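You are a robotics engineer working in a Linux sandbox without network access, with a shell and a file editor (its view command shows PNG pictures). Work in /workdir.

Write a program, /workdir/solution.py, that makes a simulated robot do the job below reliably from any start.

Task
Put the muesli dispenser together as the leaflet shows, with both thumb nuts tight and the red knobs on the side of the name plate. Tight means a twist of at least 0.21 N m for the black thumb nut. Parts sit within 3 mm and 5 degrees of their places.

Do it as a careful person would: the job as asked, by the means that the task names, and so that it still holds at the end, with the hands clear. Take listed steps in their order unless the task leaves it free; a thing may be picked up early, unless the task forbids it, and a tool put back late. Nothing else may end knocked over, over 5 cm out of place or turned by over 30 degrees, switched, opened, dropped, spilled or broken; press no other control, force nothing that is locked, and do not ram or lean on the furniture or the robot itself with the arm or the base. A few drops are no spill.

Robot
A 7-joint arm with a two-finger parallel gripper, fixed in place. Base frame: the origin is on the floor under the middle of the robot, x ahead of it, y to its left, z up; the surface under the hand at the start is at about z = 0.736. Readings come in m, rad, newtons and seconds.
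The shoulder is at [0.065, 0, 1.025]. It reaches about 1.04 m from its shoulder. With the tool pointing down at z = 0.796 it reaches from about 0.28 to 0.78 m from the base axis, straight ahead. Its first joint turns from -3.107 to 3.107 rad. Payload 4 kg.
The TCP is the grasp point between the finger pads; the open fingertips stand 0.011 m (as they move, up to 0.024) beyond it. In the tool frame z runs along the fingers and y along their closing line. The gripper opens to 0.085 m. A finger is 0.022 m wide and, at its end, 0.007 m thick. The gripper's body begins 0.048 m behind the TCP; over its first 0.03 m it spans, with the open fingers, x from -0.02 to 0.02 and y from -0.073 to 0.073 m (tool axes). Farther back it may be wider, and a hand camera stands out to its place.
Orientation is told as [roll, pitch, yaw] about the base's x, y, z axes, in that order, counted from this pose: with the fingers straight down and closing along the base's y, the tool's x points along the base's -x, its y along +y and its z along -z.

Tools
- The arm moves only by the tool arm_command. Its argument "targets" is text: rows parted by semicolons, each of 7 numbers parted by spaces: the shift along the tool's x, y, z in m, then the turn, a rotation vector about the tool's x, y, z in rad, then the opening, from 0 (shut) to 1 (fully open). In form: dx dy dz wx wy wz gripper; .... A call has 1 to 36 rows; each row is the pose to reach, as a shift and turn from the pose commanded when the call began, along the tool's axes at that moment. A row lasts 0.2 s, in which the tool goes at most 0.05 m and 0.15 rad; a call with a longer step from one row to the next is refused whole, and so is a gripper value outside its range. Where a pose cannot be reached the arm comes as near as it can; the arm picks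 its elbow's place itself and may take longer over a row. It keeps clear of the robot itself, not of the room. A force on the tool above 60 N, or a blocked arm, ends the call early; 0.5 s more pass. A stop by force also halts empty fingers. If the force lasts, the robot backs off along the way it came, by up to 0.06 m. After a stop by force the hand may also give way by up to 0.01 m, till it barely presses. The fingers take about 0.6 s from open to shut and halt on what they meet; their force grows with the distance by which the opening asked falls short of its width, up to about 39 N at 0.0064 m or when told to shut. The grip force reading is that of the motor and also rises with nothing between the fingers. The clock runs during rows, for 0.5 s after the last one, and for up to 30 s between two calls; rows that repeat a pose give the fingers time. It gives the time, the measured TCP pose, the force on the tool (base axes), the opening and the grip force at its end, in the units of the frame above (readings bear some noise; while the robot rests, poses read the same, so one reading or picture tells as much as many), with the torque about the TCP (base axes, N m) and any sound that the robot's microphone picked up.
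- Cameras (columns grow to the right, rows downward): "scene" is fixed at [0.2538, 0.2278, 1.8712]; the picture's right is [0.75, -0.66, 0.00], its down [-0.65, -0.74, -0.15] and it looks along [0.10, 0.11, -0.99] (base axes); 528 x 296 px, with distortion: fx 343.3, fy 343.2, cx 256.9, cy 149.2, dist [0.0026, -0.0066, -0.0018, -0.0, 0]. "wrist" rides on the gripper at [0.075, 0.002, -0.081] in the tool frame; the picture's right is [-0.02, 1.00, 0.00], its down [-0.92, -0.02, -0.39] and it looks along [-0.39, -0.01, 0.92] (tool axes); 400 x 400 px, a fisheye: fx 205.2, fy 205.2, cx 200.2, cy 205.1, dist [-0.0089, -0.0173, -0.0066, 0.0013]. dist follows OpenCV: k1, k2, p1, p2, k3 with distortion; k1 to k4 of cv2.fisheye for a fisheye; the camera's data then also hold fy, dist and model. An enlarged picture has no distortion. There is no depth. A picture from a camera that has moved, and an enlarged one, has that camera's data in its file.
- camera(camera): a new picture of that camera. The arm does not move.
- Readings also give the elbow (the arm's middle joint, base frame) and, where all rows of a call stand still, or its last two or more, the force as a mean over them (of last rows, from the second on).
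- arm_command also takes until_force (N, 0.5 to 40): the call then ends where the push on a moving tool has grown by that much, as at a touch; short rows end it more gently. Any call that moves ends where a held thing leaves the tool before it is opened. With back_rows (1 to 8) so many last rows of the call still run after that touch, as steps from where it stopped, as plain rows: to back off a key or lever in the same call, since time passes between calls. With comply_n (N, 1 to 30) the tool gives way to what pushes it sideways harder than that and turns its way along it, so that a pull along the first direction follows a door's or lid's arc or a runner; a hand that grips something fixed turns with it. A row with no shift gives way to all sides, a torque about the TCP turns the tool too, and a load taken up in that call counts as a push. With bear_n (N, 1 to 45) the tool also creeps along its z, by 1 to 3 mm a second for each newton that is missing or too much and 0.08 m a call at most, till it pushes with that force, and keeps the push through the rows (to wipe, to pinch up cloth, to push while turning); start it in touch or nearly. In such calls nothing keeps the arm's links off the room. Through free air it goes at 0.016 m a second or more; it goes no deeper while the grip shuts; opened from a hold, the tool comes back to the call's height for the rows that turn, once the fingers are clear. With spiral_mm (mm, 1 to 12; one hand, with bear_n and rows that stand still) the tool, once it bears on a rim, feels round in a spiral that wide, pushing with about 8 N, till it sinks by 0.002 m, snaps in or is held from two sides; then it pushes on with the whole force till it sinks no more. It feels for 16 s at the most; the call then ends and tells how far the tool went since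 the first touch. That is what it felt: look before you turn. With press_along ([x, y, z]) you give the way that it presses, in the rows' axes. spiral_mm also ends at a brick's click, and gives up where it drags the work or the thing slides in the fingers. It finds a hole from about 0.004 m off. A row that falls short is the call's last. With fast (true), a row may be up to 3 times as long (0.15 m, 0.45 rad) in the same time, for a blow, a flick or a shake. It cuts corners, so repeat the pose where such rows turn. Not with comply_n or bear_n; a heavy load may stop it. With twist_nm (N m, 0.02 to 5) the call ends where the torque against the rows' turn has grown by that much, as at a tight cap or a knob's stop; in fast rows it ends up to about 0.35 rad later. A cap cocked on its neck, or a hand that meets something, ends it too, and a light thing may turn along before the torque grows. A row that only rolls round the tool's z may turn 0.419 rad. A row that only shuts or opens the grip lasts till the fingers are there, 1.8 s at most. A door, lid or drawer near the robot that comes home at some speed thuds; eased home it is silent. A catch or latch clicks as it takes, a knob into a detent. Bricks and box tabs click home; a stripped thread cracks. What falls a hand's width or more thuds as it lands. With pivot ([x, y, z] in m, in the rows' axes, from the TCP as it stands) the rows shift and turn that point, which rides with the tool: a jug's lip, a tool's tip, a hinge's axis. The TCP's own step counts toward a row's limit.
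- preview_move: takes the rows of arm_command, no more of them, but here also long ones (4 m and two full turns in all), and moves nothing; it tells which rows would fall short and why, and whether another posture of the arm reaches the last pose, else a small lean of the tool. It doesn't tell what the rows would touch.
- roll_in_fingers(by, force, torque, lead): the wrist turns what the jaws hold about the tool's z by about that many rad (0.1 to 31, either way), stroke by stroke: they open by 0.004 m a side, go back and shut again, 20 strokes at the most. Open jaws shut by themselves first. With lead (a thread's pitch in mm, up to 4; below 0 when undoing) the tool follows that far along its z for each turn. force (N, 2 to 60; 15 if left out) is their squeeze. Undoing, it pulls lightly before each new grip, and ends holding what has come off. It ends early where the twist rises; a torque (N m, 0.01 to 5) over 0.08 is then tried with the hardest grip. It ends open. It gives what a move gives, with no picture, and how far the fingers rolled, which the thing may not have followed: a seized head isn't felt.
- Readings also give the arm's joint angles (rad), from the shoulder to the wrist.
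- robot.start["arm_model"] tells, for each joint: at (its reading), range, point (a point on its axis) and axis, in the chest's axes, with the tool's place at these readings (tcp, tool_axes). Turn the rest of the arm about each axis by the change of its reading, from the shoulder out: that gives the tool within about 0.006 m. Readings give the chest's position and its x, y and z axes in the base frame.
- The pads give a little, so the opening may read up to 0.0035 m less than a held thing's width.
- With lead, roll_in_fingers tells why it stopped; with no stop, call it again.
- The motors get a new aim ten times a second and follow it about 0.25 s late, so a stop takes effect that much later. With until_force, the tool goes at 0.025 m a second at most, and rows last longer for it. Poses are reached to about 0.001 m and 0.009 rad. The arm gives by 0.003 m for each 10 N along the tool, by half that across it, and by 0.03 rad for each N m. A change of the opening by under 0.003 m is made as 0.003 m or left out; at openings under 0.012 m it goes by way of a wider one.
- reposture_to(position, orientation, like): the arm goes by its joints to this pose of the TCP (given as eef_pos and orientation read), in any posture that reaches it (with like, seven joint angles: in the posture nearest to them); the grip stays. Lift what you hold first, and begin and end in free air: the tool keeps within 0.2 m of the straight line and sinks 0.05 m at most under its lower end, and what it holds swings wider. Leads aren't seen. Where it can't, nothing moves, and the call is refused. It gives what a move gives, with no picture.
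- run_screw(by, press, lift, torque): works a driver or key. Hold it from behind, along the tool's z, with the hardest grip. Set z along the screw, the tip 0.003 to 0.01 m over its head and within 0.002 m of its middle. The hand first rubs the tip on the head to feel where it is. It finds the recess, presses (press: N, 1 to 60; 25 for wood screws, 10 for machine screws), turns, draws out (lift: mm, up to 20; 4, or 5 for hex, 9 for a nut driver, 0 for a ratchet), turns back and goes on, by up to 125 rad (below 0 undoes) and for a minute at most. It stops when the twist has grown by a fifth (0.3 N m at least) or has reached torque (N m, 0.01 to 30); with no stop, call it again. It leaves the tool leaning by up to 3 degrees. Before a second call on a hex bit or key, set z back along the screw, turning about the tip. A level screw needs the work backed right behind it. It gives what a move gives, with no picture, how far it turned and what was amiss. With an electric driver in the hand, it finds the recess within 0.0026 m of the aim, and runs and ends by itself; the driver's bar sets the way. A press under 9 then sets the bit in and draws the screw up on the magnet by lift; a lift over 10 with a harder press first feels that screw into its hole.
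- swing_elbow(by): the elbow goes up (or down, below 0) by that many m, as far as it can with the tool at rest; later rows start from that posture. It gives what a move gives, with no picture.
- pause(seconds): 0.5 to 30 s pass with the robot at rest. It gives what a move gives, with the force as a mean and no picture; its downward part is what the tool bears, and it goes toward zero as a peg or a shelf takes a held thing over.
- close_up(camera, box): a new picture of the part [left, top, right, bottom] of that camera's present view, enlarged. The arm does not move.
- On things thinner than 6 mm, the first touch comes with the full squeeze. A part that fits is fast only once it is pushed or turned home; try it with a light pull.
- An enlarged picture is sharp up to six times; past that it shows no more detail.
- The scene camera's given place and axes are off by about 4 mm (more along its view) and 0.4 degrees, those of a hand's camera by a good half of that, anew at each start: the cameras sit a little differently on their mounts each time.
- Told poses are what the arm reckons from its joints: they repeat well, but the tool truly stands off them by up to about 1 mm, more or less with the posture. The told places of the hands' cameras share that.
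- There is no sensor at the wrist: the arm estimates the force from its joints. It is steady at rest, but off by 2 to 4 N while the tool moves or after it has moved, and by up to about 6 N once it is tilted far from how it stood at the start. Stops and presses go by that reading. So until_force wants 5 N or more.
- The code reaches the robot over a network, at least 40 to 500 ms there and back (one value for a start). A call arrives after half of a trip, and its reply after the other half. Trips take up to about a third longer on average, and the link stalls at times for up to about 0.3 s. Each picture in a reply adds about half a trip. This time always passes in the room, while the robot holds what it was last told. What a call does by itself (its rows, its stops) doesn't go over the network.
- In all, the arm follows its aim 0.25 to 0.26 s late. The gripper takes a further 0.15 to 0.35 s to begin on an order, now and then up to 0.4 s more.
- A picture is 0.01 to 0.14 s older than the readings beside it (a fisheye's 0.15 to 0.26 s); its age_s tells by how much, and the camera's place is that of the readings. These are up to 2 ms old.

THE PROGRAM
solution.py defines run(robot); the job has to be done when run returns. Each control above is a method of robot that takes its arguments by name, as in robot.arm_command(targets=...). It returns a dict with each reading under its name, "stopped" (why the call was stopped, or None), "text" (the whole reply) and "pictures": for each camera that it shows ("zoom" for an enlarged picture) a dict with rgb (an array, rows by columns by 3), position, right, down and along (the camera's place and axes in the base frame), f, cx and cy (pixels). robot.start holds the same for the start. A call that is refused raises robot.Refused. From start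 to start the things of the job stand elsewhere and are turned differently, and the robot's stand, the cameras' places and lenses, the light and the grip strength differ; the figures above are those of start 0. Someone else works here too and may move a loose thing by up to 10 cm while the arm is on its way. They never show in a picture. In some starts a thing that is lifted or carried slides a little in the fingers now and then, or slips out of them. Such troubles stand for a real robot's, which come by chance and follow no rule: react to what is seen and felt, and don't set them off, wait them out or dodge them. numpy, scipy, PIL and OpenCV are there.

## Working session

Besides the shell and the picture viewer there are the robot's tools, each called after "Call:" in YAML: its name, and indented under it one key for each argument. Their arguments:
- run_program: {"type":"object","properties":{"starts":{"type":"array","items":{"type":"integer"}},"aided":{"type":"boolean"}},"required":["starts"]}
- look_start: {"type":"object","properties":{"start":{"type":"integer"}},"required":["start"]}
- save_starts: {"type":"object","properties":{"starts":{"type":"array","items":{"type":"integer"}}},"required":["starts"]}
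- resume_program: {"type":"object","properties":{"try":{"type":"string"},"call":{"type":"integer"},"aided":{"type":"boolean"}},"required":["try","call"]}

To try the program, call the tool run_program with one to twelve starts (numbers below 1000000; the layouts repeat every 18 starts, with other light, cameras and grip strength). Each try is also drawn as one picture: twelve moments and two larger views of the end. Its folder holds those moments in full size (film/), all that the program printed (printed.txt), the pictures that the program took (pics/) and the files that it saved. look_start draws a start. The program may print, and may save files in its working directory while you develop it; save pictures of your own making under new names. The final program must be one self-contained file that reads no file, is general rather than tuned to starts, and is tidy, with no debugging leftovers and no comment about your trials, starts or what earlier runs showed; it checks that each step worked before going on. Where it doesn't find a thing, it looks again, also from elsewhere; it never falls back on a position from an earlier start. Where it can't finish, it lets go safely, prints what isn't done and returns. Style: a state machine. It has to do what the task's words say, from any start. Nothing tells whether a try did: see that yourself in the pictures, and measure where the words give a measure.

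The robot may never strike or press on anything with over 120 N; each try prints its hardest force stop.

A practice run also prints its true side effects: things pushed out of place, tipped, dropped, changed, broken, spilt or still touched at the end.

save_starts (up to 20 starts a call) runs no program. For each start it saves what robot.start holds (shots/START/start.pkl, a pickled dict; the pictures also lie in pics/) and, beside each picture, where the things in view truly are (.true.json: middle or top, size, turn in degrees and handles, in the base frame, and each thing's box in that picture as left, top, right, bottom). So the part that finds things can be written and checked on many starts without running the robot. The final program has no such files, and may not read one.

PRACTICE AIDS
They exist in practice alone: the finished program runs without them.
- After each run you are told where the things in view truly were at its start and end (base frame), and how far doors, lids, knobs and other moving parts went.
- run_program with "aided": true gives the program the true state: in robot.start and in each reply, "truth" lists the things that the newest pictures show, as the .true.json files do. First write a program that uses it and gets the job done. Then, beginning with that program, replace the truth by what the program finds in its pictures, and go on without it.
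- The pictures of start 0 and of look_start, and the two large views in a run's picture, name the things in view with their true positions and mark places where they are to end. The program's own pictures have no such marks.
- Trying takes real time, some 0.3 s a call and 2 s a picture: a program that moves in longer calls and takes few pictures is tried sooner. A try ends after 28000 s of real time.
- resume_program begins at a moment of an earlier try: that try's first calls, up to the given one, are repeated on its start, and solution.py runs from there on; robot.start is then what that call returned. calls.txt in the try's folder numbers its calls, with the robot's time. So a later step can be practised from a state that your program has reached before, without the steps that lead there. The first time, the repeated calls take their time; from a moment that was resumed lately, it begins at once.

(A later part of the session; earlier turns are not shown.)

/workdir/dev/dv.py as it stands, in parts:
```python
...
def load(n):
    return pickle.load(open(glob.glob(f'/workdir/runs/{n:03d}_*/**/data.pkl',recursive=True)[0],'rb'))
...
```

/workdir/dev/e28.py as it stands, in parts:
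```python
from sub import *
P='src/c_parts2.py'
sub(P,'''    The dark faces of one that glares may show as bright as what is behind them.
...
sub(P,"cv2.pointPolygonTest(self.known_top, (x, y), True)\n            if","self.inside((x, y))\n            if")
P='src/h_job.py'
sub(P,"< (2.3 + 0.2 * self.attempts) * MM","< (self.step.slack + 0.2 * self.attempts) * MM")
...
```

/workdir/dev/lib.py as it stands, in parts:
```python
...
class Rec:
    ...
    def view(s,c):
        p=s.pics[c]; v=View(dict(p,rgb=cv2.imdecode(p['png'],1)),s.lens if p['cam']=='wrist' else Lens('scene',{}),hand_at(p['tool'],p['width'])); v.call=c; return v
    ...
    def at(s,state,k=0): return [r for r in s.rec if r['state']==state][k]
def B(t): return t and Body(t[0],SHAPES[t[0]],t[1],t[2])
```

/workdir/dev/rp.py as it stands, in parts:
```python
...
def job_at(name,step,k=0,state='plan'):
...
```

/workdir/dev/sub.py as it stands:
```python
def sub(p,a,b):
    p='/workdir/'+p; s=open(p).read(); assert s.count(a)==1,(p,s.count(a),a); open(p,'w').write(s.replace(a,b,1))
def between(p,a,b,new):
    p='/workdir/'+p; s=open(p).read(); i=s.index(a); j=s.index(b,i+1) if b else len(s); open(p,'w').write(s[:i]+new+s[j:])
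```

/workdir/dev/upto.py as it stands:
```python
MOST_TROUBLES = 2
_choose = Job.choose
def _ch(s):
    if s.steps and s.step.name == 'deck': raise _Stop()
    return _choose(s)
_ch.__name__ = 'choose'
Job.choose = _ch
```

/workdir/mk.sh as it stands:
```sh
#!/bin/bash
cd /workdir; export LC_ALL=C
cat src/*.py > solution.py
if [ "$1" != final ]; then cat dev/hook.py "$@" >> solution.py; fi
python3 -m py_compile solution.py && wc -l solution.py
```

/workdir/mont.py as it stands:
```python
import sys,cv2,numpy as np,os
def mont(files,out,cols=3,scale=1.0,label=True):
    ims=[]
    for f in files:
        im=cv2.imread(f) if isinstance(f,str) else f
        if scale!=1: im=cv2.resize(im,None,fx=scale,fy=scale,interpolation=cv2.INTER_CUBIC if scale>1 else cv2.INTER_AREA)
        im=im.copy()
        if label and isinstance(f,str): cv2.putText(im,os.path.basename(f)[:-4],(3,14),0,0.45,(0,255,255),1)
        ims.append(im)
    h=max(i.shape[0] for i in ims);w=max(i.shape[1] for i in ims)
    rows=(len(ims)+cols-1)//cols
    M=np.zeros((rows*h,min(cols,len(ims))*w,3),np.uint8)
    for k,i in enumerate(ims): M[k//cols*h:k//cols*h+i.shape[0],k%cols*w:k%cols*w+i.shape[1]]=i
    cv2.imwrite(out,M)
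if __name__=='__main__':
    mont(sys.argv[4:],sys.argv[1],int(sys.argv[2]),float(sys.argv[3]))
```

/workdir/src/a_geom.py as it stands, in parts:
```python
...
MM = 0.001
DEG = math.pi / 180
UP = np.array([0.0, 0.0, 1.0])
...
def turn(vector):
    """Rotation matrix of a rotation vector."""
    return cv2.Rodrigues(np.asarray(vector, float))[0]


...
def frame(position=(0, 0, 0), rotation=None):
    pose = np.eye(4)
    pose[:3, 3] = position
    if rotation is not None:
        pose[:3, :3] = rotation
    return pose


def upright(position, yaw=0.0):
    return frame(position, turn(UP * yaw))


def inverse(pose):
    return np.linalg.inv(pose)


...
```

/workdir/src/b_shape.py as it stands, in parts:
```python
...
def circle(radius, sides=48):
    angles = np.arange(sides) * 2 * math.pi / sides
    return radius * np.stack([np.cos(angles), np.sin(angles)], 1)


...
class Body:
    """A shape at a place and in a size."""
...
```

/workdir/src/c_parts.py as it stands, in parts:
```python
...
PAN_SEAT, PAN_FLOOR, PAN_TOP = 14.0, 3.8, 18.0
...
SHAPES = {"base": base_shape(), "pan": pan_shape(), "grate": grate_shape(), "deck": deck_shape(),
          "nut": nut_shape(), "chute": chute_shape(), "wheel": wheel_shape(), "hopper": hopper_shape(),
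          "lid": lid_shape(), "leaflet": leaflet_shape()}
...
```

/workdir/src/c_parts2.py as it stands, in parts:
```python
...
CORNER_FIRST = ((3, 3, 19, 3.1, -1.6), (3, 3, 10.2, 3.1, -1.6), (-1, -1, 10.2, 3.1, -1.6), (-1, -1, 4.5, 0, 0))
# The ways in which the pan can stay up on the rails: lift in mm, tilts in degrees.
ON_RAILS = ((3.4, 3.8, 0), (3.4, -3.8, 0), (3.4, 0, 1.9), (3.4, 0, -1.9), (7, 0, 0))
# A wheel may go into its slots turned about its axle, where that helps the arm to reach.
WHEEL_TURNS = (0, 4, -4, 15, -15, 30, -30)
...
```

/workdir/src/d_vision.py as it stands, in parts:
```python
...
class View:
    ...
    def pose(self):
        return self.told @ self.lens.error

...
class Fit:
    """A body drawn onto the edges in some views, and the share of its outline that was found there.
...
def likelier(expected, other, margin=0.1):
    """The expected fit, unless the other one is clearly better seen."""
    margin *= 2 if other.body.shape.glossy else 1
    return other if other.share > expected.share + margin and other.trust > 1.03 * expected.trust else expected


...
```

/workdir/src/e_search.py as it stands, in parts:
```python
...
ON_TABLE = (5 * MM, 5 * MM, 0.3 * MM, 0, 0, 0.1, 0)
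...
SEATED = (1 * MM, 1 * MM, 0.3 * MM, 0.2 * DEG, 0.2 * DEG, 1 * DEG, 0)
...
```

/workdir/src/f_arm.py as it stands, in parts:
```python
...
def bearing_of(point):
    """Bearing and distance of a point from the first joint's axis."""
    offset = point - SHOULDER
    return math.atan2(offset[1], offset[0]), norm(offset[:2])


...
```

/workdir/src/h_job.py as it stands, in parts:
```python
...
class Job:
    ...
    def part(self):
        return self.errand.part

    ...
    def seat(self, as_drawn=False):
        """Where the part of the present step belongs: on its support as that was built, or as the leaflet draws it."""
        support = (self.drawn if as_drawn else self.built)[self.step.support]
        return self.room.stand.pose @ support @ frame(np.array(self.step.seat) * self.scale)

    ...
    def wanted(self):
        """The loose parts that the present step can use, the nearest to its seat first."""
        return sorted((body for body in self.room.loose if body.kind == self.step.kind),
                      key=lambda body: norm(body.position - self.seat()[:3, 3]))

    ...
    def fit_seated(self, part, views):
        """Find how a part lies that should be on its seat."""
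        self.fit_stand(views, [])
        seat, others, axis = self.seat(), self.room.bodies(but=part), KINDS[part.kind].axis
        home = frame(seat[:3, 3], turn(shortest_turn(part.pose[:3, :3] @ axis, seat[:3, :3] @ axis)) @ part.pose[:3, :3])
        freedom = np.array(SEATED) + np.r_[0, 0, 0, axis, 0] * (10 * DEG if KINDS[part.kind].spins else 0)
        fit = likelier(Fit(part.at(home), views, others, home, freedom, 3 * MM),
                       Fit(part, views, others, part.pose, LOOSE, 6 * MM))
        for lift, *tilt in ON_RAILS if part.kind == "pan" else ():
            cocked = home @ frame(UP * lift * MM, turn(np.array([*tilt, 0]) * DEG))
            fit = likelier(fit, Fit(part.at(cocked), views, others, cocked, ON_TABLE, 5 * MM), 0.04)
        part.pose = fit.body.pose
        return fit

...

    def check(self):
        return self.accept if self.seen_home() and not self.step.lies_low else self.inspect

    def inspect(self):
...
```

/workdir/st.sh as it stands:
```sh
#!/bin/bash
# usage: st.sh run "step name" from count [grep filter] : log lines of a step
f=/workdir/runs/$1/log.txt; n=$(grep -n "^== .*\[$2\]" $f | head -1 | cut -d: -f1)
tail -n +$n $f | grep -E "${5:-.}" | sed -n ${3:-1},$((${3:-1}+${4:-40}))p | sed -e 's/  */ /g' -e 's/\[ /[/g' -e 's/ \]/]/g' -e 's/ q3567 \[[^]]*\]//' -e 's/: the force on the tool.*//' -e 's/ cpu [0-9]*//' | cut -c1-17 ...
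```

```bash
cd /workdir/dev && cat > gr.py <<'EOF'
from lib import *
import copy
np.set_printoptions(precision=1)
full=SHAPES['grate']; bare=copy.deepcopy(full); keep=np.abs(full.radii)!=1.0
for a in ('points','directions','radii','always'): setattr(bare,a,getattr(full,a)[keep])
for d in sorted(sum([glob.glob('/workdir/runs/%s*/rec.pkl'%a) for a in sys.argv[1:]],[])):
    name=d.split('/')[-2]; R=Rec(name); T=R.d['truth']
    for i,r in enumerate(R.rec):
        if r['state']=='accept' and r['left']==12:
            j=max(k for k in range(i) if R.rec[k]['state'] in('check','choose'))
            views=[R.view(c) for c in R.pics if R.rec[j]['call']<c<=r['call']]
            stand=B(r['stand']); part=[B(b) for b in r['loose'] if b[0]=='grate'][0]
            b,g=[[t for n,t in T[k] if n<=r['call']][-1] for k in ('base','grate')]
            true=(np.array(g['centre'])-b['centre'])@stand.pose[:3,:3]*1e3
            print(name,len(views),'true',true[:2])
            for sh,tag in ((full,'full'),(bare,'bare')):
                out=[]
                for x,y in ((0,0),(-3,0),(3,0),(0,-3),(0,3)):
                    home=stand.pose@upright((x*MM,y*MM,(PAN_SEAT+PAN_FLOOR)*stand.size*MM),0)
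                    f=Fit(Body('grate',sh,home,stand.size),views,[stand],home,SEATED,3*MM)
                    out.append('%s %.2f %.2f'%((inverse(stand.pose)@f.body.pose)[:2,3]*1e3,f.share,f.trust))
                print('   ',tag,' | '.join(out))
EOF
python3 gr.py 028_start24 | sed -e 's/  */ /g'
```

```text
028_start241 6 true [-3.8 -1.7]
 full [-0.4 -0.6] 0.62 0.33 | [-3.8 -0.6] 0.77 0.43 | [ 2.1 -0.6] 0.62 0.34 | [-0.5 -1.4] 0.59 0.31 | [-0.6 3.2] 0.51 0.27
 bare [-0.4 -0.5] 0.68 0.36 | [-3.6 -0.6] 0.79 0.44 | [ 2.2 -0.7] 0.57 0.32 | [-0. -1.3] 0.59 0.34 | [-0.4 3.1] 0.52 0.28
028_start243 6 true [ 1. -0.3]
 full [0.5 0. ] 0.92 0.59 | [-2.9 0. ] 0.78 0.45 | [3.4 0. ] 0.82 0.48 | [ 0.5 -3.1] 0.65 0.38 | [0.5 3.5] 0.70 0.43
 bare [0.5 0. ] 0.95 0.61 | [-2.9 0. ] 0.84 0.50 | [3.6 0.1] 0.83 0.48 | [ 0.5 -3.1] 0.62 0.35 | [0.4 3.5] 0.69 0.41
028_start245 6 true [-0.5 -0.9]
 full [ 0. -1.] 0.92 0.59 | [-3. -1.] 0.77 0.48 | [ 2.7 -0.9] 0.76 0.49 | [-0.1 -2.3] 0.70 0.40 | [0. 2.1] 0.67 0.42
 bare [-0.1 -1. ] 0.96 0.62 | [-3.1 -1. ] 0.82 0.53 | [ 3.3 -0.9] 0.75 0.48 | [-0.1 -2.3] 0.73 0.40 | [-0.1 2.1] 0.66 0.41
028_start246 6 true [-0.7 0.7]
 full [-0.4 0.2] 0.93 0.59 | [-3.4 0.2] 0.78 0.48 | [3.1 0.3] 0.74 0.46 | [-0.4 -2.7] 0.65 0.38 | [-0.5 3.7] 0.68 0.40
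 bare [-0.3 0.2] 0.97 0.61 | [-3.8 0.2] 0.81 0.50 | [3.1 0.3] 0.83 0.52 | [-0.3 -2.7] 0.64 0.37 | [-0.3 3.6] 0.67 0.39
028_start247 6 true [ 0.4 -0.9]
 full [ 0.2 -0.6] 0.91 0.57 | [-3.4 -0.6] 0.78 0.47 | [ 3.1 -0.6] 0.78 0.48 | [ 0.1 -3.1] 0.65 0.34 | [0.2 2.8] 0.71 0.42
 bare [ 0.2 -0.6] 0.94 0.59 | [-3.5 -0.6] 0.83 0.52 | [ 3.5 -0.6] 0.78 0.47 | [ 0.2 -2.2] 0.68 0.37 | [0.2 2.8] 0.69 0.41
028_start248 6 true [1.4 0. ]
 full [1.1 0.2] 0.92 0.57 | [-2.3 0.1] 0.73 0.44 | [1.4 0.2] 0.92 0.56 | [ 1.1 -2.9] 0.68 0.37 | [1.1 3.5] 0.72 0.41
 bare [1. 0.1] 0.96 0.59 | [-2.3 0.1] 0.82 0.50 | [1.2 0.1] 0.96 0.58 | [ 1. -2.9] 0.65 0.35 | [0.9 3.5] 0.71 0.40
028_start249 6 true [0.8 0.6]
 full [0.7 0.3] 0.94 0.61 | [-2.2 0.3] 0.80 0.50 | [3.1 0.4] 0.79 0.48 | [ 0.7 -2.6] 0.71 0.43 | [0.6 3.5] 0.75 0.44
 bare [0.7 0.3] 0.97 0.64 | [-2.9 0.3] 0.86 0.53 | [3. 0.4] 0.86 0.53 | [ 0.7 -2.6] 0.69 0.42 | [0.7 3.5] 0.74 0.43
```

```bash
cd /workdir && cat > dev/e29.py <<'EOF'
from sub import *
P='src/c_parts2.py'
sub(P,'''# The ways in which the pan can stay up on the rails: lift in mm, tilts in degrees.
ON_RAILS = ((3.4, 3.8, 0), (3.4, -3.8, 0), (3.4, 0, 1.9), (3.4, 0, -1.9), (7, 0, 0))
''','''# Wrong seats that look much like the right one: the pan up on its rails, the grate aside by the width of a wire.
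WRONG_SEATS = {"pan": [(0, 0, 3.4, 3.8, 0), (0, 0, 3.4, -3.8, 0), (0, 0, 3.4, 0, 1.9), (0, 0, 3.4, 0, -1.9), (0, 0, 7, 0, 0)],
               "grate": [(x, y, 0, 0, 0) for x, y in circle(3.3, 8)]}
''')
P='src/h_job.py'
sub(P,'''        for lift, *tilt in ON_RAILS if part.kind == "pan" else ():
            cocked = home @ frame(UP * lift * MM, turn(np.array([*tilt, 0]) * DEG))
            fit = likelier(fit, Fit(part.at(cocked), views, others, cocked, ON_TABLE, 5 * MM), 0.04)
''','''        for x, y, z, *tilt in WRONG_SEATS.get(part.kind, ()):
            wrong = home @ frame(np.array([x, y, z]) * MM, turn(np.array([*tilt, 0]) * DEG))
            fit = likelier(fit, Fit(part.at(wrong), views, others, wrong, ON_TABLE, 2.5 * part.shape.blur * MM), 0.04)
''')
EOF
(cd dev && python3 e29.py; cat rp.py | head -40; grep -n "def circle" -A4 ../src/*.py)
```

```text
from lib import *
def job_at(name,step,k=0,state='plan'):
    R=Rec(name); steps=leaflet_steps(); left=len(steps)-[s.name for s in steps].index(step)
    r=[x for x in R.rec if x['state']==state and x['left']==left][k]
    j=Job.__new__(Job); j.room=room=Room(r['table']); room.stand=B(r['stand']); room.leaflet=B(r['leaflet']); room.loose=[B(b) for b in r['loose']]; room.known_top=r['top']
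    j.built=r['built']; j.drawn=r.get('drawn',r['built']); j.steps=steps[-left:]; j.mirages=[]; j.focus=r['focus']; j.attempts=j.balked=0; j.anchor=room.stand.pose
    for s in steps:
        if s.name in j.built: room.stand=room.stand.joined(Body(s.kind,SHAPES[s.kind],room.stand.pose@j.built[s.name],room.stand.size))
    j.grips={k:grips_for(k,room.stand.size) for k in KINDS}; j.R=R; j.r=r
    return j
def pol(p): return (polar_of(p)/(DEG,MM,MM,DEG,DEG,DEG)).round()
def why(j,part,rise,grips,ob):
    from collections import Counter
    c=Counter()
    for g in grips:
        for pose in part.pose@KINDS[part.kind].likenesses():
            t=pose@g.pose
            if awkwardness(t)==math.inf: continue
            if joints_for(t) is None or joints_for(raised(t,rise)) is None: c['reach']+=1
            elif max(strain(t),strain(raised(t,rise)))==math.inf: c['strain']+=1
            elif j.room.free_space(t,g.gape,[],limit=0.01)<MM: c['table']+=1
            else: c[','.join(sorted({b.kind for b in ob for h in (0,0.03,0.06,0.085) if j.room.free_space(raised(t,h),g.gape,[b],limit=0.01)<MM})) or 'ok']+=1
    return dict(c)
if __name__=='__main__':
    j=job_at(sys.argv[1],sys.argv[2],int(sys.argv[3]) if len(sys.argv)>3 else 0)
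    print('seat',bearing_of(j.seat()[:3,3]))
    for p in j.wanted():
        ob=j.room.bodies(but=p); G=j.grips[p.kind]
        print(p.kind,p.centre,'r %.3f lean %.0f'%(bearing_of(p.centre)[1],lean_of(p.pose)/DEG),'rests',j.room.rests(p),why(j,p,APPROACH,G,ob))
    print('goal',why(j,p.at(j.seat()),j.entry,G,ob),[(round(g.cost,1),pol(j.room.stance(g,p.at(j.seat()),j.entry,ob)[1]@g.pose)[3:]) for g in j.room.workable(p.at(j.seat()),j.entry,ranked(G,p.kind,j.seat()),ob,30)])
    t0=time.time(); e=next(filter(None,j.errands(j.wanted())),None); print(e and (pol(e.part.pose@e.grip.pose),e.spot is not None and (e.spot[:3,3],pol(e.spot@e.grip.pose))),time.time()-t0)
../src/b_shape.py:7:def circle(radius, sides=48):
../src/b_shape.py-8-    angles = np.arange(sides) * 2 * math.pi / sides
../src/b_shape.py-9-    return radius * np.stack([np.cos(angles), np.sin(angles)], 1)
../src/b_shape.py-10-
../src/b_shape.py-11-
```

```bash
cd /workdir/dev && cat > gr2.py <<'EOF'
from rp import *
np.set_printoptions(precision=1)
rng=np.random.default_rng(0)
for d in sorted(sum([glob.glob('/workdir/runs/%s*/rec.pkl'%a) for a in sys.argv[1:]],[])):
    name=d.split('/')[-2]
    try: j=job_at(name,'grate',0,'accept')
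    except IndexError: continue
    R=j.R; T=R.d['truth']; r=j.r; i=[k for k,x in enumerate(R.rec) if x is r][0]
    k=max(k for k in range(i) if R.rec[k]['state'] in('check','choose'))
    views=[R.view(c) for c in R.pics if R.rec[k]['call']<c<=r['call']]
    b,g=[[t for n,t in T[k] if n<=r['call']][-1] for k in ('base','grate')]
    true=(np.array(g['centre'])-b['centre'])@j.room.stand.pose[:3,:3]*1e3
    out=[]; pan=j.built['pan']; t0=time.time()
    for off in ((0,0),(3.3,0.5),(-1,3)):
        j.built['pan']=pan@frame((*np.array(off)*MM,0)); p=j.wanted()[0]; p=p.at(frame(j.seat()[:3,3],p.pose[:3,:3]))
        f=j.fit_seated(p,views); out.append('%s %.2f'%((inverse(j.room.stand.pose)@f.body.pose)[:2,3]*1e3,f.share))
    print(name,len(views),'true',true[:2],' | '.join(out),'%.0fs'%((time.time()-t0)/3),flush=True)
EOF
(python3 gr2.py 028 > ../tmp/a.txt &  python3 gr2.py 027 020_start17 024_start212 025_start223 > ../tmp/b.txt; wait); cat ../tmp/a.txt ../tmp/b.txt | sed -e 's/  */ /g'
```

```text
028_start235 6 true [0.5 0.9] [0.3 0.7] 0.88 | [0.3 0.7] 0.88 | [0.3 0.9] 0.85 2s
028_start241 6 true [-3.8 -1.7] [-3.9 -0.6] 0.74 | [ 4.3 -0.3] 0.60 | [-3.9 -0.6] 0.74 2s
028_start243 6 true [ 1. -0.3] [0.5 0. ] 0.92 | [ 0.5 -0. ] 0.92 | [ 0.5 -0. ] 0.93 2s
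028_start245 6 true [-0.5 -0.9] [ 0.1 -1. ] 0.91 | [ 0.1 -1. ] 0.92 | [-0.1 -1. ] 0.92 3s
028_start246 6 true [-0.7 0.7] [-0.5 0.3] 0.93 | [-0.5 0.2] 0.94 | [-0.5 0.2] 0.93 3s
028_start247 6 true [ 0.4 -0.9] [ 0.2 -0.5] 0.91 | [ 0.3 -0.5] 0.89 | [ 0.2 -0.5] 0.91 4s
028_start248 6 true [1.4 0. ] [1.2 0.2] 0.93 | [1.3 0.2] 0.93 | [1.2 0.2] 0.92 4s
028_start249 6 true [0.8 0.6] [0.8 0.3] 0.95 | [0.9 0.3] 0.94 | [0.8 0.2] 0.95 4s
028_start250 6 true [-0. -0.] [ 0.4 -0.3] 0.93 | [ 0.4 -0.3] 0.94 | [ 0.4 -0.3] 0.94 4s
028_start251 6 true [-0. 0.] [ 0.3 -0.8] 0.87 | [ 0.4 -0.7] 0.90 | [ 0.3 -0.7] 0.91 4s
028_start252 6 true [-0.8 -0.5] [-0. -0.3] 0.92 | [ 0. -0.4] 0.92 | [-0.1 -0.4] 0.92 4s
028_start254 6 true [-0.2 1. ] [0. 0.6] 0.93 | [0. 0.6] 0.93 | [-0. 0.6] 0.93 4s
020_start170 3 true [0.7 2.1] [0.6 1.8] 0.91 | [5.6 2.7] 0.87 | [0.7 2. ] 0.92 2s
020_start173 3 true [ 1.3 -1.8] [ 2.1 -1.3] 0.90 | [ 3. -1.3] 0.91 | [ 2.7 -1.3] 0.91 2s
020_start174 3 true [1.4 1.5] [0.6 1.3] 0.93 | [0.6 1.4] 0.92 | [0.7 1.5] 0.93 2s
020_start177 3 true [0.8 0.6] [0.6 0.2] 0.92 | [0.7 0.2] 0.92 | [0.5 0.3] 0.92 2s
020_start178 3 true [0.1 1.4] [0.1 0.8] 0.92 | [0.5 1.1] 0.92 | [-0.1 0.9] 0.92 2s
024_start212 3 true [1.4 1.5] [0.4 0.9] 0.94 | [0.4 0.9] 0.94 | [0.3 1. ] 0.93 1s
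025_start223 3 true [0.8 1.2] [0.2 1.2] 0.90 | [0.2 1.2] 0.90 | [0.1 1.3] 0.90 1s
027_start235 3 true [-1.7 1. ] [-1.6 0.5] 0.93 | [-1.7 0.5] 0.93 | [-1.7 0.5] 0.93 1s
027_start240 3 true [-0.9 0.5] [-0.9 0.7] 0.92 | [-0.9 0.7] 0.92 | [-1.2 0.8] 0.93 1s
027_start241 3 true [-0.2 1. ] [-0.2 1.2] 0.95 | [-0.3 1.4] 0.94 | [-0.4 1.6] 0.94 2s
```

```bash
cd /workdir/dev && cat > ps.py <<'EOF'
from lib import *
for d in sorted(sum([glob.glob('/workdir/runs/%s*/rec.pkl'%a) for a in sys.argv[1:]],[])):
    R=pickle.load(open(d,'rb'))['rec']; out=[]
    for i,r in enumerate(R[:-1]):
        if r['state']=='lift' and r['load'][0]=='pan':
            P=[b for b in R[i-1]['loose'] if b[0]=='pan'][0][1]; t=P@inverse(r['load'][1]); out.append('take %.0f'%((bearing_of(t[:3,3])[1]-bearing_of(P[:3,3])[1])/MM))
        if r['state']=='release' and r['load'][0]=='pan':
            P=R[i+1]['loose'][-1][1]; t=P@inverse(r['load'][1]); out.append('leave %.0f'%((bearing_of(t[:3,3])[1]-bearing_of(P[:3,3])[1])/MM))
    print(d.split('/')[-2],out,[r['state'] for r in R].count('retry'))
EOF
python3 ps.py 028; cd ..; grep -h "TROUBLE\|ACCEPT" runs/028_start251/log.txt; ./st.sh 028_start251 pan 1 200 "^==|fit_seated" | head -70; ./mk.sh dev/upto.py
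```

```text
028_start235 ['take 45', 'leave 1'] 0
028_start241 ['take 44', 'leave -47'] 0
028_start243 ['take 37', 'leave 54'] 0
028_start245 ['take 46', 'leave -48'] 0
028_start246 ['take 27', 'leave -52'] 0
028_start247 ['take 40', 'leave -53'] 0
028_start248 ['take 41', 'leave -50'] 0
028_start249 ['take 33', 'leave -50'] 0
028_start250 ['take 45', 'leave 49'] 0
028_start251 ['take 38', 'leave -51'] 0
028_start252 ['take -37', 'leave 53'] 0
028_start254 ['take 31', 'leave 49'] 0
  ACCEPT pan [-0.2  0.8  0.4] askew 0.2 drift 0.8
  ACCEPT grate [ 0.2 -0.1  0.1] askew 0.7 drift 0.6
== unfold [pan] call 3
== survey [pan] call 6
== find_base [pan] call 32
== find_leaflet [pan] call 32
== calibrate [pan] call 32
== find_parts [pan] call 42
== choose [pan] call 42
== plan [pan] call 42
== approach [pan] call 42
== grasp [pan] call 53
== lift [pan] call 55
== bring [pan] call 59
== align [pan] call 61
== insert [pan] call 68
== release [pan] call 76
== check [pan] call 78
 fit_seated10 pan 0.94/138 moved [0.1 -0.7 0.2] [-0. -0.1 0.2] true [0.4 0.8 -1.2] tilt 0/0.1 yaw 0.6 
== inspect [pan] call 81
 fit_seated12 pan 0.97/364 moved [0.2 -0.8 0.4] [-0. -0. -0.1] true [-0. 1. -0.7] tilt 0/0.0 yaw 0.5 
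== accept [pan] call 85
== choose [grate] call 85
== plan [grate] call 85
== approach [grate] call 85
== grasp [grate] call 94
== lift [grate] call 96
== bring [grate] call 100
== align [grate] call 101
== insert [grate] call 112
== release [grate] call 117
== check [grate] call 119
 fit_seated25 grate 0.90/659 moved [0.1 0.4 0.] [0.1 -0. -0.4] true [-2.4 -0.2 -0.6] tilt 0/0.1 yaw 0.5 
== inspect [grate] call 122
 fit_seated27 grate 0.85/1616 moved [0.2 1.3 0.2] [-0.1 -0. -0.2] true [-0.6 -0.2 -0.4] tilt 0/0.1 yaw 0.2 
== plan [grate] call 126
== approach [grate] call 126
== grasp [grate] call 135
== lift [grate] call 137
== bring [grate] call 141
== align [grate] call 142
== insert [grate] call 165
== release [grate] call 170
== check [grate] call 172
 fit_seated46 grate 0.74/2288 moved [0.2 0.5 0.2] [-0. -0.1 -0.5] true [1.5 0.7 -0.5] tilt 0/0.1 yaw 0.9 
== inspect [grate] call 175
 fit_seated48 grate 0.71/3270 moved [0.2 -0.1 0.1] [-0. -0.1 0.3] true [1.1 0.5 -0.6] tilt 0/0.1 yaw 1.2 
== accept [grate] call 179
2463 solution.py
```

```bash
cd /workdir && cat > dev/e30.py <<'EOF'
from sub import *
P='src/h_job.py'
sub(P,'''    def check(self):
''','''    def check(self):
        self.views = []
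''')
EOF
(cd dev && python3 e30.py); sed -i 's/raise _Stop()/return None/' dev/upto.py; ./mk.sh dev/upto.py; ./st.sh 028_start251 grate 1 200 "OFF|fit_load" | tail -16
```

```text
2464 solution.py
 OFF [0. 1.3 2.] [2. 0. 0.2] 
 fit_load30 grate 0.89/578 moved [-0.2 0. -1.2] [-0.8 -0.1 0.4] true [-0.9 0.4 -0.8] tilt 1/0.4 yaw -0.3 
 fit_load31 grate 0.91/577 moved [0.1 0.2 -1.1] [-0.6 -0.4 0.4] true [-0.8 -0.1 -0.6] tilt 0/0.4 yaw -0.3 
 OFF [0.1 1.1 42.6] [0.3 -0.2 -0.1] 
 fit_load33 grate 0.88/585 moved [0.2 -2.4 -0.8] [-2.6 -0.6 0.6] true [-2.6 -0. 0.4] tilt 1/2.2 yaw -0.1 
 OFF [0.2 -2.4 17.1] [-2.1 -0.6 0.3] 
 fit_load35 grate 0.91/568 moved [-0.4 1.7 0.5] [-0.3 0.7 -0.6] true [-0.2 -0. -0.4] tilt 2/2.2 yaw 0.3 
 OFF [-0.4 3.5 17.3] [2.1 0.2 0.] SLID
 fit_load37 grate 0.90/587 moved [0.1 -2.2 0.4] [-1.7 -0.1 0.3] true [-1.9 0.2 -0.4] tilt 0/1.4 yaw 0.6 
 OFF [-0.3 -2.1 18.3] [-1.4 -0.1 0.3] 
 fit_load39 grate 0.82/565 moved [-0.2 0.6 -0.8] [1.4 0.2 0.1] true [-0.3 0.5 -1.8] tilt 1/3.1 yaw 0.2 
 OFF [0.1 2.7 16.9] [3.1 0.3 -0.2] 
 fit_load41 grate 0.92/572 moved [0. -0.1 0.2] [-0.2 -0. 0.] true [-0.2 0.4 -0.2] tilt 2/1.7 yaw 0.1 
 OFF [-0.1 -0.4 18.3] [-1.7 -0.1 -0.2] 
 fit_load43 grate 0.93/455 moved [-0. -0.8 0.6] [0.2 -0.1 0.9] true [-1.4 -0.3 0.1] tilt 0/0.4 yaw 1.4 
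 OFF [0.3 -1.9 1.] [0.4 -0.1 0.8] 
```

Call:
run_program:
  starts: [241,255,256,257,258,259,260,262,162,173]
  aided: true

```text
start 241: the program ran to its end; ended at 490 s after 238 calls; force stops 0; side effects: none; picture: runs/029_start241/film.png
truly, at the start (base frame, m): muesli dispenser base middle [0.475, -0.234, 0.801], turned 80.0 degrees; crumb pan middle [0.347, 0.096, 0.741], turned -100.0 degrees; wire grate middle [0.275, -0.458, 0.748], turned -89.0 degrees; dispenser deck middle [0.321, -0.196, 0.738], turned -100.0 degrees; portion chute middle [0.67, -0.033, 0.775], turned -22.0 degrees; paddle wheel middle [0.477, 0.206, 0.75], turned 75.0 degrees; muesli hopper middle [0.743, 0.065, 0.796], turned 45.0 degrees; muesli hopper lid middle [0.554, 0.06, 0.75], turned -102.0 degrees; portion chute middle [0.578, -0.471, 0.775], turned 179.0 degrees; paddle wheel middle [0.359, -0.649, 0.75], turned 3.0 degrees; muesli hopper middle [0.539, -0.636, 0.796], turned 131.0 degrees; muesli hopper lid middle [0.422, -0.482, 0.75], turned -102.0 degrees; black thumb nut middle [0.716, 0.177, 0.74], turned 178.0 degrees; black thumb nut middle [0.68, -0.527, 0.74], turned 173.0 degrees; muesli dispenser leaflet middle [0.783, -0.281, 0.875], turned -99.0 degrees
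truly, at the end (base frame, m): muesli dispenser base middle [0.474, -0.233, 0.801], turned 81.0 degrees; crumb pan middle [0.474, -0.233, 0.754], turned -100.0 degrees; wire grate middle [0.475, -0.235, 0.764], turned 81.0 degrees; dispenser deck middle [0.321, -0.196, 0.738], turned -100.0 degrees; portion chute middle [0.67, -0.033, 0.775], turned -22.0 degrees; paddle wheel middle [0.477, 0.206, 0.75], turned 75.0 degrees; muesli hopper middle [0.743, 0.065, 0.796], turned 45.0 degrees; muesli hopper lid middle [0.554, 0.06, 0.75], turned -102.0 degrees; portion chute middle [0.578, -0.471, 0.775], turned 179.0 degrees; paddle wheel middle [0.359, -0.649, 0.75], turned 3.0 degrees; muesli hopper middle [0.539, -0.636, 0.796], turned 131.0 degrees; muesli hopper lid middle [0.422, -0.482, 0.75], turned -102.0 degrees; black thumb nut middle [0.716, 0.177, 0.74], turned 178.0 degrees; black thumb nut middle [0.68, -0.527, 0.74], turned 173.0 degrees; muesli dispenser leaflet middle [0.783, -0.281, 0.875], turned -99.0 degrees
bring: stopped in row 5: the held thing left the tool; the commanded pose is now the measured one
Not done: deck, left nut, right nut, left chute, right chute, left wheel, right wheel, left hopper, right hopper, left lid, right lid

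start 255: the program ran to its end; ended at 200 s after 126 calls; force stops 0; side effects: none; picture: runs/029_start255/film.png
truly, at the start (base frame, m): muesli dispenser base middle [0.636, 0.243, 0.819], turned -86.0 degrees; crumb pan middle [0.286, 0.353, 0.757], turned -66.0 degrees; wire grate middle [0.568, -0.138, 0.764], turned -57.0 degrees; dispenser deck middle [0.465, 0.116, 0.754], turned -77.0 degrees; portion chute middle [0.248, 0.616, 0.791], turned -79.0 degrees; paddle wheel middle [0.527, 0.494, 0.766], turned 39.0 degrees; muesli hopper middle [0.434, 0.697, 0.813], turned 120.0 degrees; muesli hopper lid middle [0.425, 0.428, 0.766], turned -61.0 degrees; portion chute middle [0.688, -0.244, 0.791], turned 43.0 degrees; paddle wheel middle [0.731, -0.144, 0.766], turned -33.0 degrees; muesli hopper middle [0.815, 0.105, 0.813], turned -50.0 degrees; muesli hopper lid middle [0.919, -0.18, 0.766], turned 179.0 degrees; black thumb nut middle [0.443, 0.569, 0.756], turned 117.0 degrees; black thumb nut middle [0.669, 0.011, 0.756], turned 69.0 degrees; muesli dispenser leaflet middle [0.836, 0.381, 0.873], turned -58.0 degrees
truly, at the end (base frame, m): muesli dispenser base middle [0.636, 0.243, 0.819], turned -86.0 degrees; crumb pan middle [0.636, 0.242, 0.771], turned -85.0 degrees; wire grate middle [0.636, 0.243, 0.781], turned -85.0 degrees; dispenser deck middle [0.465, 0.116, 0.754], turned -77.0 degrees; portion chute middle [0.248, 0.616, 0.791], turned -79.0 degrees; paddle wheel middle [0.527, 0.494, 0.766], turned 39.0 degrees; muesli hopper middle [0.434, 0.697, 0.813], turned 120.0 degrees; muesli hopper lid middle [0.425, 0.428, 0.766], turned -61.0 degrees; portion chute middle [0.688, -0.244, 0.791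], turned 43.0 degrees; paddle wheel middle [0.731, -0.144, 0.766], turned -33.0 degrees; muesli hopper middle [0.815, 0.105, 0.813], turned -50.0 degrees; muesli hopper lid middle [0.919, -0.18, 0.766], turned 179.0 degrees; black thumb nut middle [0.443, 0.569, 0.756], turned 117.0 degrees; black thumb nut middle [0.669, 0.011, 0.756], turned 69.0 degrees; muesli dispenser leaflet middle [0.836, 0.381, 0.873], turned -58.0 degrees
Not done: deck, left nut, right nut, left chute, right chute, left wheel, right wheel, left hopper, right hopper, left lid, right lid

start 256: the program ran to its end; ended at 210 s after 127 calls; force stops 0; side effects: none; picture: runs/029_start256/film.png
truly, at the start (base frame, m): muesli dispenser base middle [0.46, -0.241, 0.816], turned -97.0 degrees; crumb pan middle [0.354, 0.087, 0.754], turned -109.0 degrees; wire grate middle [0.261, -0.562, 0.761], turned -99.0 degrees; dispenser deck middle [0.307, -0.195, 0.751], turned 78.0 degrees; portion chute middle [0.607, -0.19, 0.788], turned -176.0 degrees; paddle wheel middle [0.509, 0.279, 0.763], turned -169.0 degrees; muesli hopper middle [0.667, 0.062, 0.81], turned -14.0 degrees; muesli hopper lid middle [0.498, 0.029, 0.763], turned 71.0 degrees; portion chute middle [0.595, -0.347, 0.788], turned 138.0 degrees; paddle wheel middle [0.397, -0.606, 0.763], turned -97.0 degrees; muesli hopper middle [0.456, -0.722, 0.81], turned 61.0 degrees; muesli hopper lid middle [0.425, -0.472, 0.763], turned -105.0 degrees; black thumb nut middle [0.613, -0.064, 0.753], turned -6.0 degrees; black thumb nut middle [0.554, -0.518, 0.753], turned -136.0 degrees
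truly, at the end (base frame, m): muesli dispenser base middle [0.46, -0.241, 0.816], turned -97.0 degrees; crumb pan middle [0.46, -0.242, 0.768], turned 83.0 degrees; wire grate middle [0.46, -0.242, 0.778], turned -96.0 degrees; dispenser deck middle [0.307, -0.195, 0.751], turned 78.0 degrees; portion chute middle [0.607, -0.19, 0.788], turned -176.0 degrees; paddle wheel middle [0.509, 0.279, 0.763], turned -169.0 degrees; muesli hopper middle [0.667, 0.062, 0.81], turned -14.0 degrees; muesli hopper lid middle [0.54, 0.119, 0.763], turned 74.0 degrees; portion chute middle [0.595, -0.347, 0.788], turned 138.0 degrees; paddle wheel middle [0.397, -0.606, 0.763], turned -97.0 degrees; muesli hopper middle [0.456, -0.722, 0.81], turned 61.0 degrees; muesli hopper lid middle [0.425, -0.472, 0.763], turned -105.0 degrees; black thumb nut middle [0.613, -0.064, 0.753], turned -6.0 degrees; black thumb nut middle [0.554, -0.518, 0.753], turned -136.0 degrees; muesli dispenser leaflet middle [0.784, -0.299, 0.889], turned -98.0 degrees
Not done: deck, left nut, right nut, left chute, right chute, left wheel, right wheel, left hopper, right hopper, left lid, right lid

start 257: the program ran to its end; ended at 237 s after 126 calls; force stops 0; side effects: none; picture: runs/029_start257/film.png
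truly, at the start (base frame, m): muesli dispenser base middle [0.512, 0.026, 0.809], turned -86.0 degrees; crumb pan middle [0.276, 0.331, 0.747], turned 105.0 degrees; wire grate middle [0.412, -0.406, 0.754], turned 95.0 degrees; dispenser deck middle [0.359, -0.002, 0.743], turned -79.0 degrees; portion chute middle [0.544, 0.361, 0.781], turned 154.0 degrees; paddle wheel middle [0.4, 0.402, 0.756], turned 168.0 degrees; muesli hopper middle [0.678, 0.42, 0.803], turned -132.0 degrees; muesli hopper lid middle [0.43, 0.265, 0.756], turned -78.0 degrees; portion chute middle [0.658, -0.053, 0.781], turned -176.0 degrees; paddle wheel middle [0.518, -0.382, 0.756], turned 0.0 degrees; muesli hopper middle [0.655, -0.364, 0.803], turned 16.0 degrees; muesli hopper lid middle [0.586, -0.227, 0.756], turned -71.0 degrees; black thumb nut middle [0.6, 0.182, 0.746], turned 9.0 degrees; black thumb nut middle [0.723, -0.223, 0.746], turned -176.0 degrees; muesli dispenser leaflet middle [0.814, 0.078, 0.882], turned -79.0 degrees
truly, at the end (base frame, m): muesli dispenser base middle [0.512, 0.026, 0.809], turned -86.0 degrees; crumb pan middle [0.512, 0.026, 0.76], turned -86.0 degrees; wire grate middle [0.512, 0.026, 0.771], turned 94.0 degrees; dispenser deck middle [0.359, -0.002, 0.743], turned -79.0 degrees; portion chute middle [0.544, 0.361, 0.781], turned 154.0 degrees; paddle wheel middle [0.4, 0.402, 0.756], turned 168.0 degrees; muesli hopper middle [0.678, 0.42, 0.803], turned -132.0 degrees; muesli hopper lid middle [0.43, 0.265, 0.756], turned -78.0 degrees; portion chute middle [0.658, -0.053, 0.781], turned -176.0 degrees; paddle wheel middle [0.518, -0.382, 0.756], turned 0.0 degrees; muesli hopper middle [0.655, -0.364, 0.803], turned 16.0 degrees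; muesli hopper lid middle [0.586, -0.227, 0.756], turned -71.0 degrees; black thumb nut middle [0.6, 0.182, 0.746], turned 9.0 degrees; black thumb nut middle [0.723, -0.223, 0.746], turned -176.0 degrees; muesli dispenser leaflet middle [0.814, 0.078, 0.882], turned -79.0 degrees
Not done: deck, left nut, right nut, left chute, right chute, left wheel, right wheel, left hopper, right hopper, left lid, right lid

start 258: the program ran to its end; ended at 202 s after 118 calls; force stops 0; side effects: none; picture: runs/029_start258/film.png
truly, at the start (base frame, m): muesli dispenser base middle [0.487, 0.25, 0.819], turned -62.0 degrees; crumb pan middle [0.145, 0.415, 0.757], turned -56.0 degrees; wire grate middle [0.634, -0.143, 0.763], turned -45.0 degrees; dispenser deck middle [0.358, 0.12, 0.753], turned -45.0 degrees; portion chute middle [0.585, 0.377, 0.791], turned 67.0 degrees; paddle wheel middle [0.544, 0.457, 0.766], turned 122.0 degrees; muesli hopper middle [0.393, 0.573, 0.813], turned -56.0 degrees; muesli hopper lid middle [0.316, 0.457, 0.765], turned -50.0 degrees; portion chute middle [0.824, -0.172, 0.791], turned -125.0 degrees; paddle wheel middle [0.728, 0.22, 0.766], turned -107.0 degrees; muesli hopper middle [0.873, -0.012, 0.813], turned -122.0 degrees; muesli hopper lid middle [0.601, 0.044, 0.765], turned -44.0 degrees; black thumb nut middle [0.184, 0.526, 0.756], turned 148.0 degrees; black thumb nut middle [0.505, -0.064, 0.756], turned 170.0 degrees
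truly, at the end (base frame, m): muesli dispenser base middle [0.487, 0.25, 0.819], turned -62.0 degrees; crumb pan middle [0.487, 0.249, 0.77], turned -62.0 degrees; wire grate middle [0.488, 0.25, 0.781], turned -62.0 degrees; dispenser deck middle [0.358, 0.12, 0.753], turned -45.0 degrees; portion chute middle [0.585, 0.377, 0.791], turned 67.0 degrees; paddle wheel middle [0.544, 0.457, 0.766], turned 122.0 degrees; muesli hopper middle [0.393, 0.573, 0.813], turned -56.0 degrees; muesli hopper lid middle [0.316, 0.457, 0.765], turned -50.0 degrees; portion chute middle [0.824, -0.172, 0.791], turned -125.0 degrees; paddle wheel middle [0.728, 0.22, 0.766], turned -107.0 degrees; muesli hopper middle [0.873, -0.012, 0.813], turned -122.0 degrees; muesli hopper lid middle [0.601, 0.044, 0.765], turned -44.0 degrees; black thumb nut middle [0.184, 0.526, 0.756], turned 148.0 degrees; black thumb nut middle [0.505, -0.064, 0.756], turned 170.0 degrees
Not done: deck, left nut, right nut, left chute, right chute, left wheel, right wheel, left hopper, right hopper, left lid, right lid

start 259: the program ran to its end; ended at 229 s after 131 calls; force stops 0; side effects: none; picture: runs/029_start259/film.png
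truly, at the start (base frame, m): muesli dispenser base middle [0.475, -0.234, 0.801], turned 80.0 degrees; crumb pan middle [0.347, 0.096, 0.741], turned -100.0 degrees; wire grate middle [0.275, -0.458, 0.748], turned -89.0 degrees; dispenser deck middle [0.321, -0.196, 0.738], turned -100.0 degrees; portion chute middle [0.67, -0.033, 0.775], turned -22.0 degrees; paddle wheel middle [0.477, 0.206, 0.75], turned 75.0 degrees; muesli hopper middle [0.743, 0.065, 0.796], turned 45.0 degrees; muesli hopper lid middle [0.554, 0.06, 0.75], turned -102.0 degrees; portion chute middle [0.578, -0.471, 0.775], turned 179.0 degrees; paddle wheel middle [0.359, -0.649, 0.75], turned 3.0 degrees; muesli hopper middle [0.539, -0.636, 0.796], turned 131.0 degrees; muesli hopper lid middle [0.422, -0.482, 0.75], turned -102.0 degrees; black thumb nut middle [0.716, 0.177, 0.74], turned 178.0 degrees; black thumb nut middle [0.68, -0.527, 0.74], turned 173.0 degrees
truly, at the end (base frame, m): muesli dispenser base middle [0.475, -0.234, 0.801], turned 80.0 degrees; crumb pan middle [0.476, -0.235, 0.754], turned 80.0 degrees; wire grate middle [0.474, -0.234, 0.764], turned 80.0 degrees; dispenser deck middle [0.321, -0.196, 0.738], turned -100.0 degrees; portion chute middle [0.67, -0.033, 0.775], turned -22.0 degrees; paddle wheel middle [0.477, 0.206, 0.75], turned 75.0 degrees; muesli hopper middle [0.743, 0.065, 0.796], turned 45.0 degrees; muesli hopper lid middle [0.554, 0.06, 0.75], turned -102.0 degrees; portion chute middle [0.578, -0.471, 0.775], turned 179.0 degrees; paddle wheel middle [0.359, -0.649, 0.75], turned 3.0 degrees; muesli hopper middle [0.539, -0.636, 0.796], turned 131.0 degrees; muesli hopper lid middle [0.422, -0.482, 0.75], turned -102.0 degrees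; black thumb nut middle [0.716, 0.177, 0.74], turned 178.0 degrees; black thumb nut middle [0.68, -0.527, 0.74], turned 173.0 degrees; muesli dispenser leaflet middle [0.783, -0.281, 0.875], turned -99.0 degrees
Not done: deck, left nut, right nut, left chute, right chute, left wheel, right wheel, left hopper, right hopper, left lid, right lid

start 260: the program ran to its end; ended at 300 s after 157 calls; force stops 0; side effects: none; picture: runs/029_start260/film.png
truly, at the start (base frame, m): muesli dispenser base middle [0.522, 0.229, 0.809], turned -45.0 degrees; crumb pan middle [0.233, 0.308, 0.748], turned -43.0 degrees; wire grate middle [0.615, -0.05, 0.755], turned 102.0 degrees; dispenser deck middle [0.4, 0.105, 0.745], turned 138.0 degrees; portion chute middle [0.632, 0.35, 0.782], turned 100.0 degrees; paddle wheel middle [0.235, 0.483, 0.757], turned -49.0 degrees; muesli hopper middle [0.266, 0.626, 0.803], turned -128.0 degrees; muesli hopper lid middle [0.386, 0.457, 0.757], turned -39.0 degrees; portion chute middle [0.703, 0.226, 0.782], turned -73.0 degrees; paddle wheel middle [0.754, -0.196, 0.757], turned 85.0 degrees; muesli hopper middle [0.928, -0.05, 0.803], turned -33.0 degrees; muesli hopper lid middle [0.79, 0.09, 0.757], turned -63.0 degrees; black thumb nut middle [0.481, 0.625, 0.748], turned -139.0 degrees; black thumb nut middle [0.745, -0.02, 0.748], turned -90.0 degrees
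truly, at the end (base frame, m): muesli dispenser base middle [0.522, 0.229, 0.809], turned -45.0 degrees; crumb pan middle [0.522, 0.23, 0.762], turned 135.0 degrees; wire grate middle [0.521, 0.231, 0.772], turned 136.0 degrees; dispenser deck middle [0.4, 0.105, 0.745], turned 138.0 degrees; portion chute middle [0.632, 0.35, 0.782], turned 100.0 degrees; paddle wheel middle [0.235, 0.483, 0.757], turned -49.0 degrees; muesli hopper middle [0.266, 0.626, 0.803], turned -128.0 degrees; muesli hopper lid middle [0.386, 0.457, 0.757], turned -39.0 degrees; portion chute middle [0.703, 0.226, 0.782], turned -73.0 degrees; paddle wheel middle [0.754, -0.196, 0.757], turned 85.0 degrees; muesli hopper middle [0.928, -0.05, 0.803], turned -33.0 degrees; muesli hopper lid middle [0.79, 0.09, 0.757], turned -63.0 degrees; black thumb nut middle [0.481, 0.625, 0.748], turned -139.0 degrees; black thumb nut middle [0.745, -0.02, 0.748], turned -90.0 degrees; muesli dispenser leaflet middle [0.759, 0.438, 0.876], turned -48.0 degrees
Not done: deck, left nut, right nut, left chute, right chute, left wheel, right wheel, left hopper, right hopper, left lid, right lid

start 262: the program ran to its end; ended at 298 s after 189 calls; force stops 0; side effects: none; picture: runs/029_start262/film.png
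truly, at the start (base frame, m): muesli dispenser base middle [0.593, 0.107, 0.82], turned -78.0 degrees; crumb pan middle [0.388, 0.394, 0.757], turned -91.0 degrees; wire grate middle [0.474, -0.24, 0.764], turned 98.0 degrees; dispenser deck middle [0.446, 0.04, 0.753], turned -95.0 degrees; portion chute middle [0.725, 0.164, 0.792], turned -79.0 degrees; paddle wheel middle [0.396, 0.606, 0.766], turned 135.0 degrees; muesli hopper middle [0.618, 0.558, 0.814], turned 93.0 degrees; muesli hopper lid middle [0.62, 0.414, 0.766], turned -122.0 degrees; portion chute middle [0.743, -0.101, 0.792], turned 70.0 degrees; paddle wheel middle [0.647, -0.259, 0.766], turned 122.0 degrees; muesli hopper middle [0.802, -0.259, 0.814], turned 26.0 degrees; muesli hopper lid middle [0.629, -0.118, 0.766], turned -97.0 degrees; black thumb nut middle [0.275, 0.523, 0.756], turned -77.0 degrees; black thumb nut middle [0.694, -0.192, 0.756], turned -136.0 degrees
truly, at the end (base frame, m): muesli dispenser base middle [0.593, 0.107, 0.82], turned -78.0 degrees; crumb pan middle [0.593, 0.108, 0.771], turned 102.0 degrees; wire grate middle [0.593, 0.108, 0.781], turned 102.0 degrees; dispenser deck middle [0.446, 0.04, 0.753], turned -95.0 degrees; portion chute middle [0.725, 0.164, 0.792], turned -79.0 degrees; paddle wheel middle [0.396, 0.606, 0.766], turned 135.0 degrees; muesli hopper middle [0.618, 0.558, 0.814], turned 93.0 degrees; muesli hopper lid middle [0.62, 0.414, 0.766], turned -122.0 degrees; portion chute middle [0.743, -0.101, 0.792], turned 70.0 degrees; paddle wheel middle [0.647, -0.259, 0.766], turned 122.0 degrees; muesli hopper middle [0.802, -0.259, 0.814], turned 26.0 degrees; muesli hopper lid middle [0.629, -0.118, 0.766], turned -97.0 degrees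; black thumb nut middle [0.275, 0.523, 0.756], turned -77.0 degrees; black thumb nut middle [0.694, -0.192, 0.756], turned -136.0 degrees
Not done: deck, left nut, right nut, left chute, right chute, left wheel, right wheel, left hopper, right hopper, left lid, right lid

start 162: the program ran to its end; ended at 266 s after 125 calls; force stops 0; side effects: none; picture: runs/029_start162/film.png
truly, at the start (base frame, m): muesli dispenser base middle [0.434, 0.416, 0.81], turned -33.0 degrees; crumb pan middle [0.097, 0.465, 0.745], turned -49.0 degrees; wire grate middle [0.521, 0.098, 0.752], turned -58.0 degrees; dispenser deck middle [0.334, 0.282, 0.741], turned 160.0 degrees; portion chute middle [0.324, 0.624, 0.781], turned -127.0 degrees; paddle wheel middle [0.055, 0.697, 0.754], turned -166.0 degrees; muesli hopper middle [0.216, 0.684, 0.804], turned -48.0 degrees; muesli hopper lid middle [0.201, 0.55, 0.754], turned -2.0 degrees; portion chute middle [0.683, 0.059, 0.781], turned -175.0 degrees; paddle wheel middle [0.56, 0.211, 0.754], turned -144.0 degrees; muesli hopper middle [0.8, 0.356, 0.804], turned 71.0 degrees; muesli hopper lid middle [0.727, 0.189, 0.754], turned 24.0 degrees; black thumb nut middle [0.154, 0.764, 0.744], turned 10.0 degrees; black thumb nut middle [0.446, 0.047, 0.744], turned -69.0 degrees
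truly, at the end (base frame, m): muesli dispenser base middle [0.434, 0.416, 0.81], turned -33.0 degrees; crumb pan middle [0.434, 0.415, 0.759], turned 147.0 degrees; wire grate middle [0.433, 0.417, 0.77], turned -33.0 degrees; dispenser deck middle [0.334, 0.282, 0.741], turned 160.0 degrees; portion chute middle [0.324, 0.624, 0.781], turned -127.0 degrees; paddle wheel middle [0.055, 0.697, 0.754], turned -166.0 degrees; muesli hopper middle [0.216, 0.684, 0.804], turned -48.0 degrees; muesli hopper lid middle [0.201, 0.55, 0.754], turned -2.0 degrees; portion chute middle [0.683, 0.059, 0.781], turned -175.0 degrees; paddle wheel middle [0.56, 0.211, 0.754], turned -144.0 degrees; muesli hopper middle [0.8, 0.356, 0.804], turned 71.0 degrees; muesli hopper lid middle [0.727, 0.189, 0.754], turned 24.0 degrees; black thumb nut middle [0.154, 0.764, 0.744], turned 10.0 degrees; black thumb nut middle [0.446, 0.047, 0.744], turned -69.0 degrees; muesli dispenser leaflet middle [0.627, 0.625, 0.871], turned -43.0 degrees
Not done: deck, left nut, right nut, left chute, right chute, left wheel, right wheel, left hopper, right hopper, left lid, right lid

start 173: the program ran to its end; ended at 279 s after 116 calls; force stops 0; side effects: none; picture: runs/029_start173/film.png
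truly, at the start (base frame, m): muesli dispenser base middle [0.575, 0.112, 0.802], turned -62.0 degrees; crumb pan middle [0.304, 0.278, 0.741], turned -65.0 degrees; wire grate middle [0.577, -0.237, 0.748], turned -61.0 degrees; dispenser deck middle [0.46, 0.039, 0.738], turned -67.0 degrees; portion chute middle [0.358, 0.459, 0.775], turned 178.0 degrees; paddle wheel middle [0.489, 0.639, 0.75], turned 17.0 degrees; muesli hopper middle [0.529, 0.444, 0.796], turned 90.0 degrees; muesli hopper lid middle [0.426, 0.306, 0.75], turned -64.0 degrees; portion chute middle [0.694, 0.189, 0.775], turned -81.0 degrees; paddle wheel middle [0.842, -0.184, 0.75], turned 111.0 degrees; muesli hopper middle [0.979, -0.093, 0.796], turned -10.0 degrees; muesli hopper lid middle [0.686, -0.066, 0.75], turned -180.0 degrees; black thumb nut middle [0.304, 0.54, 0.74], turned -55.0 degrees; black thumb nut middle [0.745, -0.217, 0.74], turned -10.0 degrees
truly, at the end (base frame, m): muesli dispenser base middle [0.575, 0.112, 0.802], turned -62.0 degrees; crumb pan middle [0.576, 0.112, 0.754], turned 118.0 degrees; wire grate middle [0.655, -0.284, 0.748], turned -64.0 degrees; dispenser deck middle [0.46, 0.039, 0.738], turned -67.0 degrees; portion chute middle [0.358, 0.459, 0.775], turned 178.0 degrees; paddle wheel middle [0.489, 0.639, 0.75], turned 17.0 degrees; muesli hopper middle [0.529, 0.444, 0.796], turned 90.0 degrees; muesli hopper lid middle [0.426, 0.306, 0.75], turned -64.0 degrees; portion chute middle [0.694, 0.189, 0.775], turned -81.0 degrees; paddle wheel middle [0.842, -0.184, 0.75], turned 111.0 degrees; muesli hopper middle [0.979, -0.093, 0.796], turned -10.0 degrees; muesli hopper lid middle [0.686, -0.066, 0.75], turned -180.0 degrees;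 black thumb nut middle [0.304, 0.54, 0.74], turned -55.0 degrees; black thumb nut middle [0.745, -0.217, 0.74], turned -10.0 degrees
approach: the grate is not where it was
lift: stopped in row 7: the held thing left the tool; the commanded pose is now the measured one
Not done: grate, deck, left nut, right nut, left chute, right chute, left wheel, right wheel, left hopper, right hopper, left lid, right lid
```

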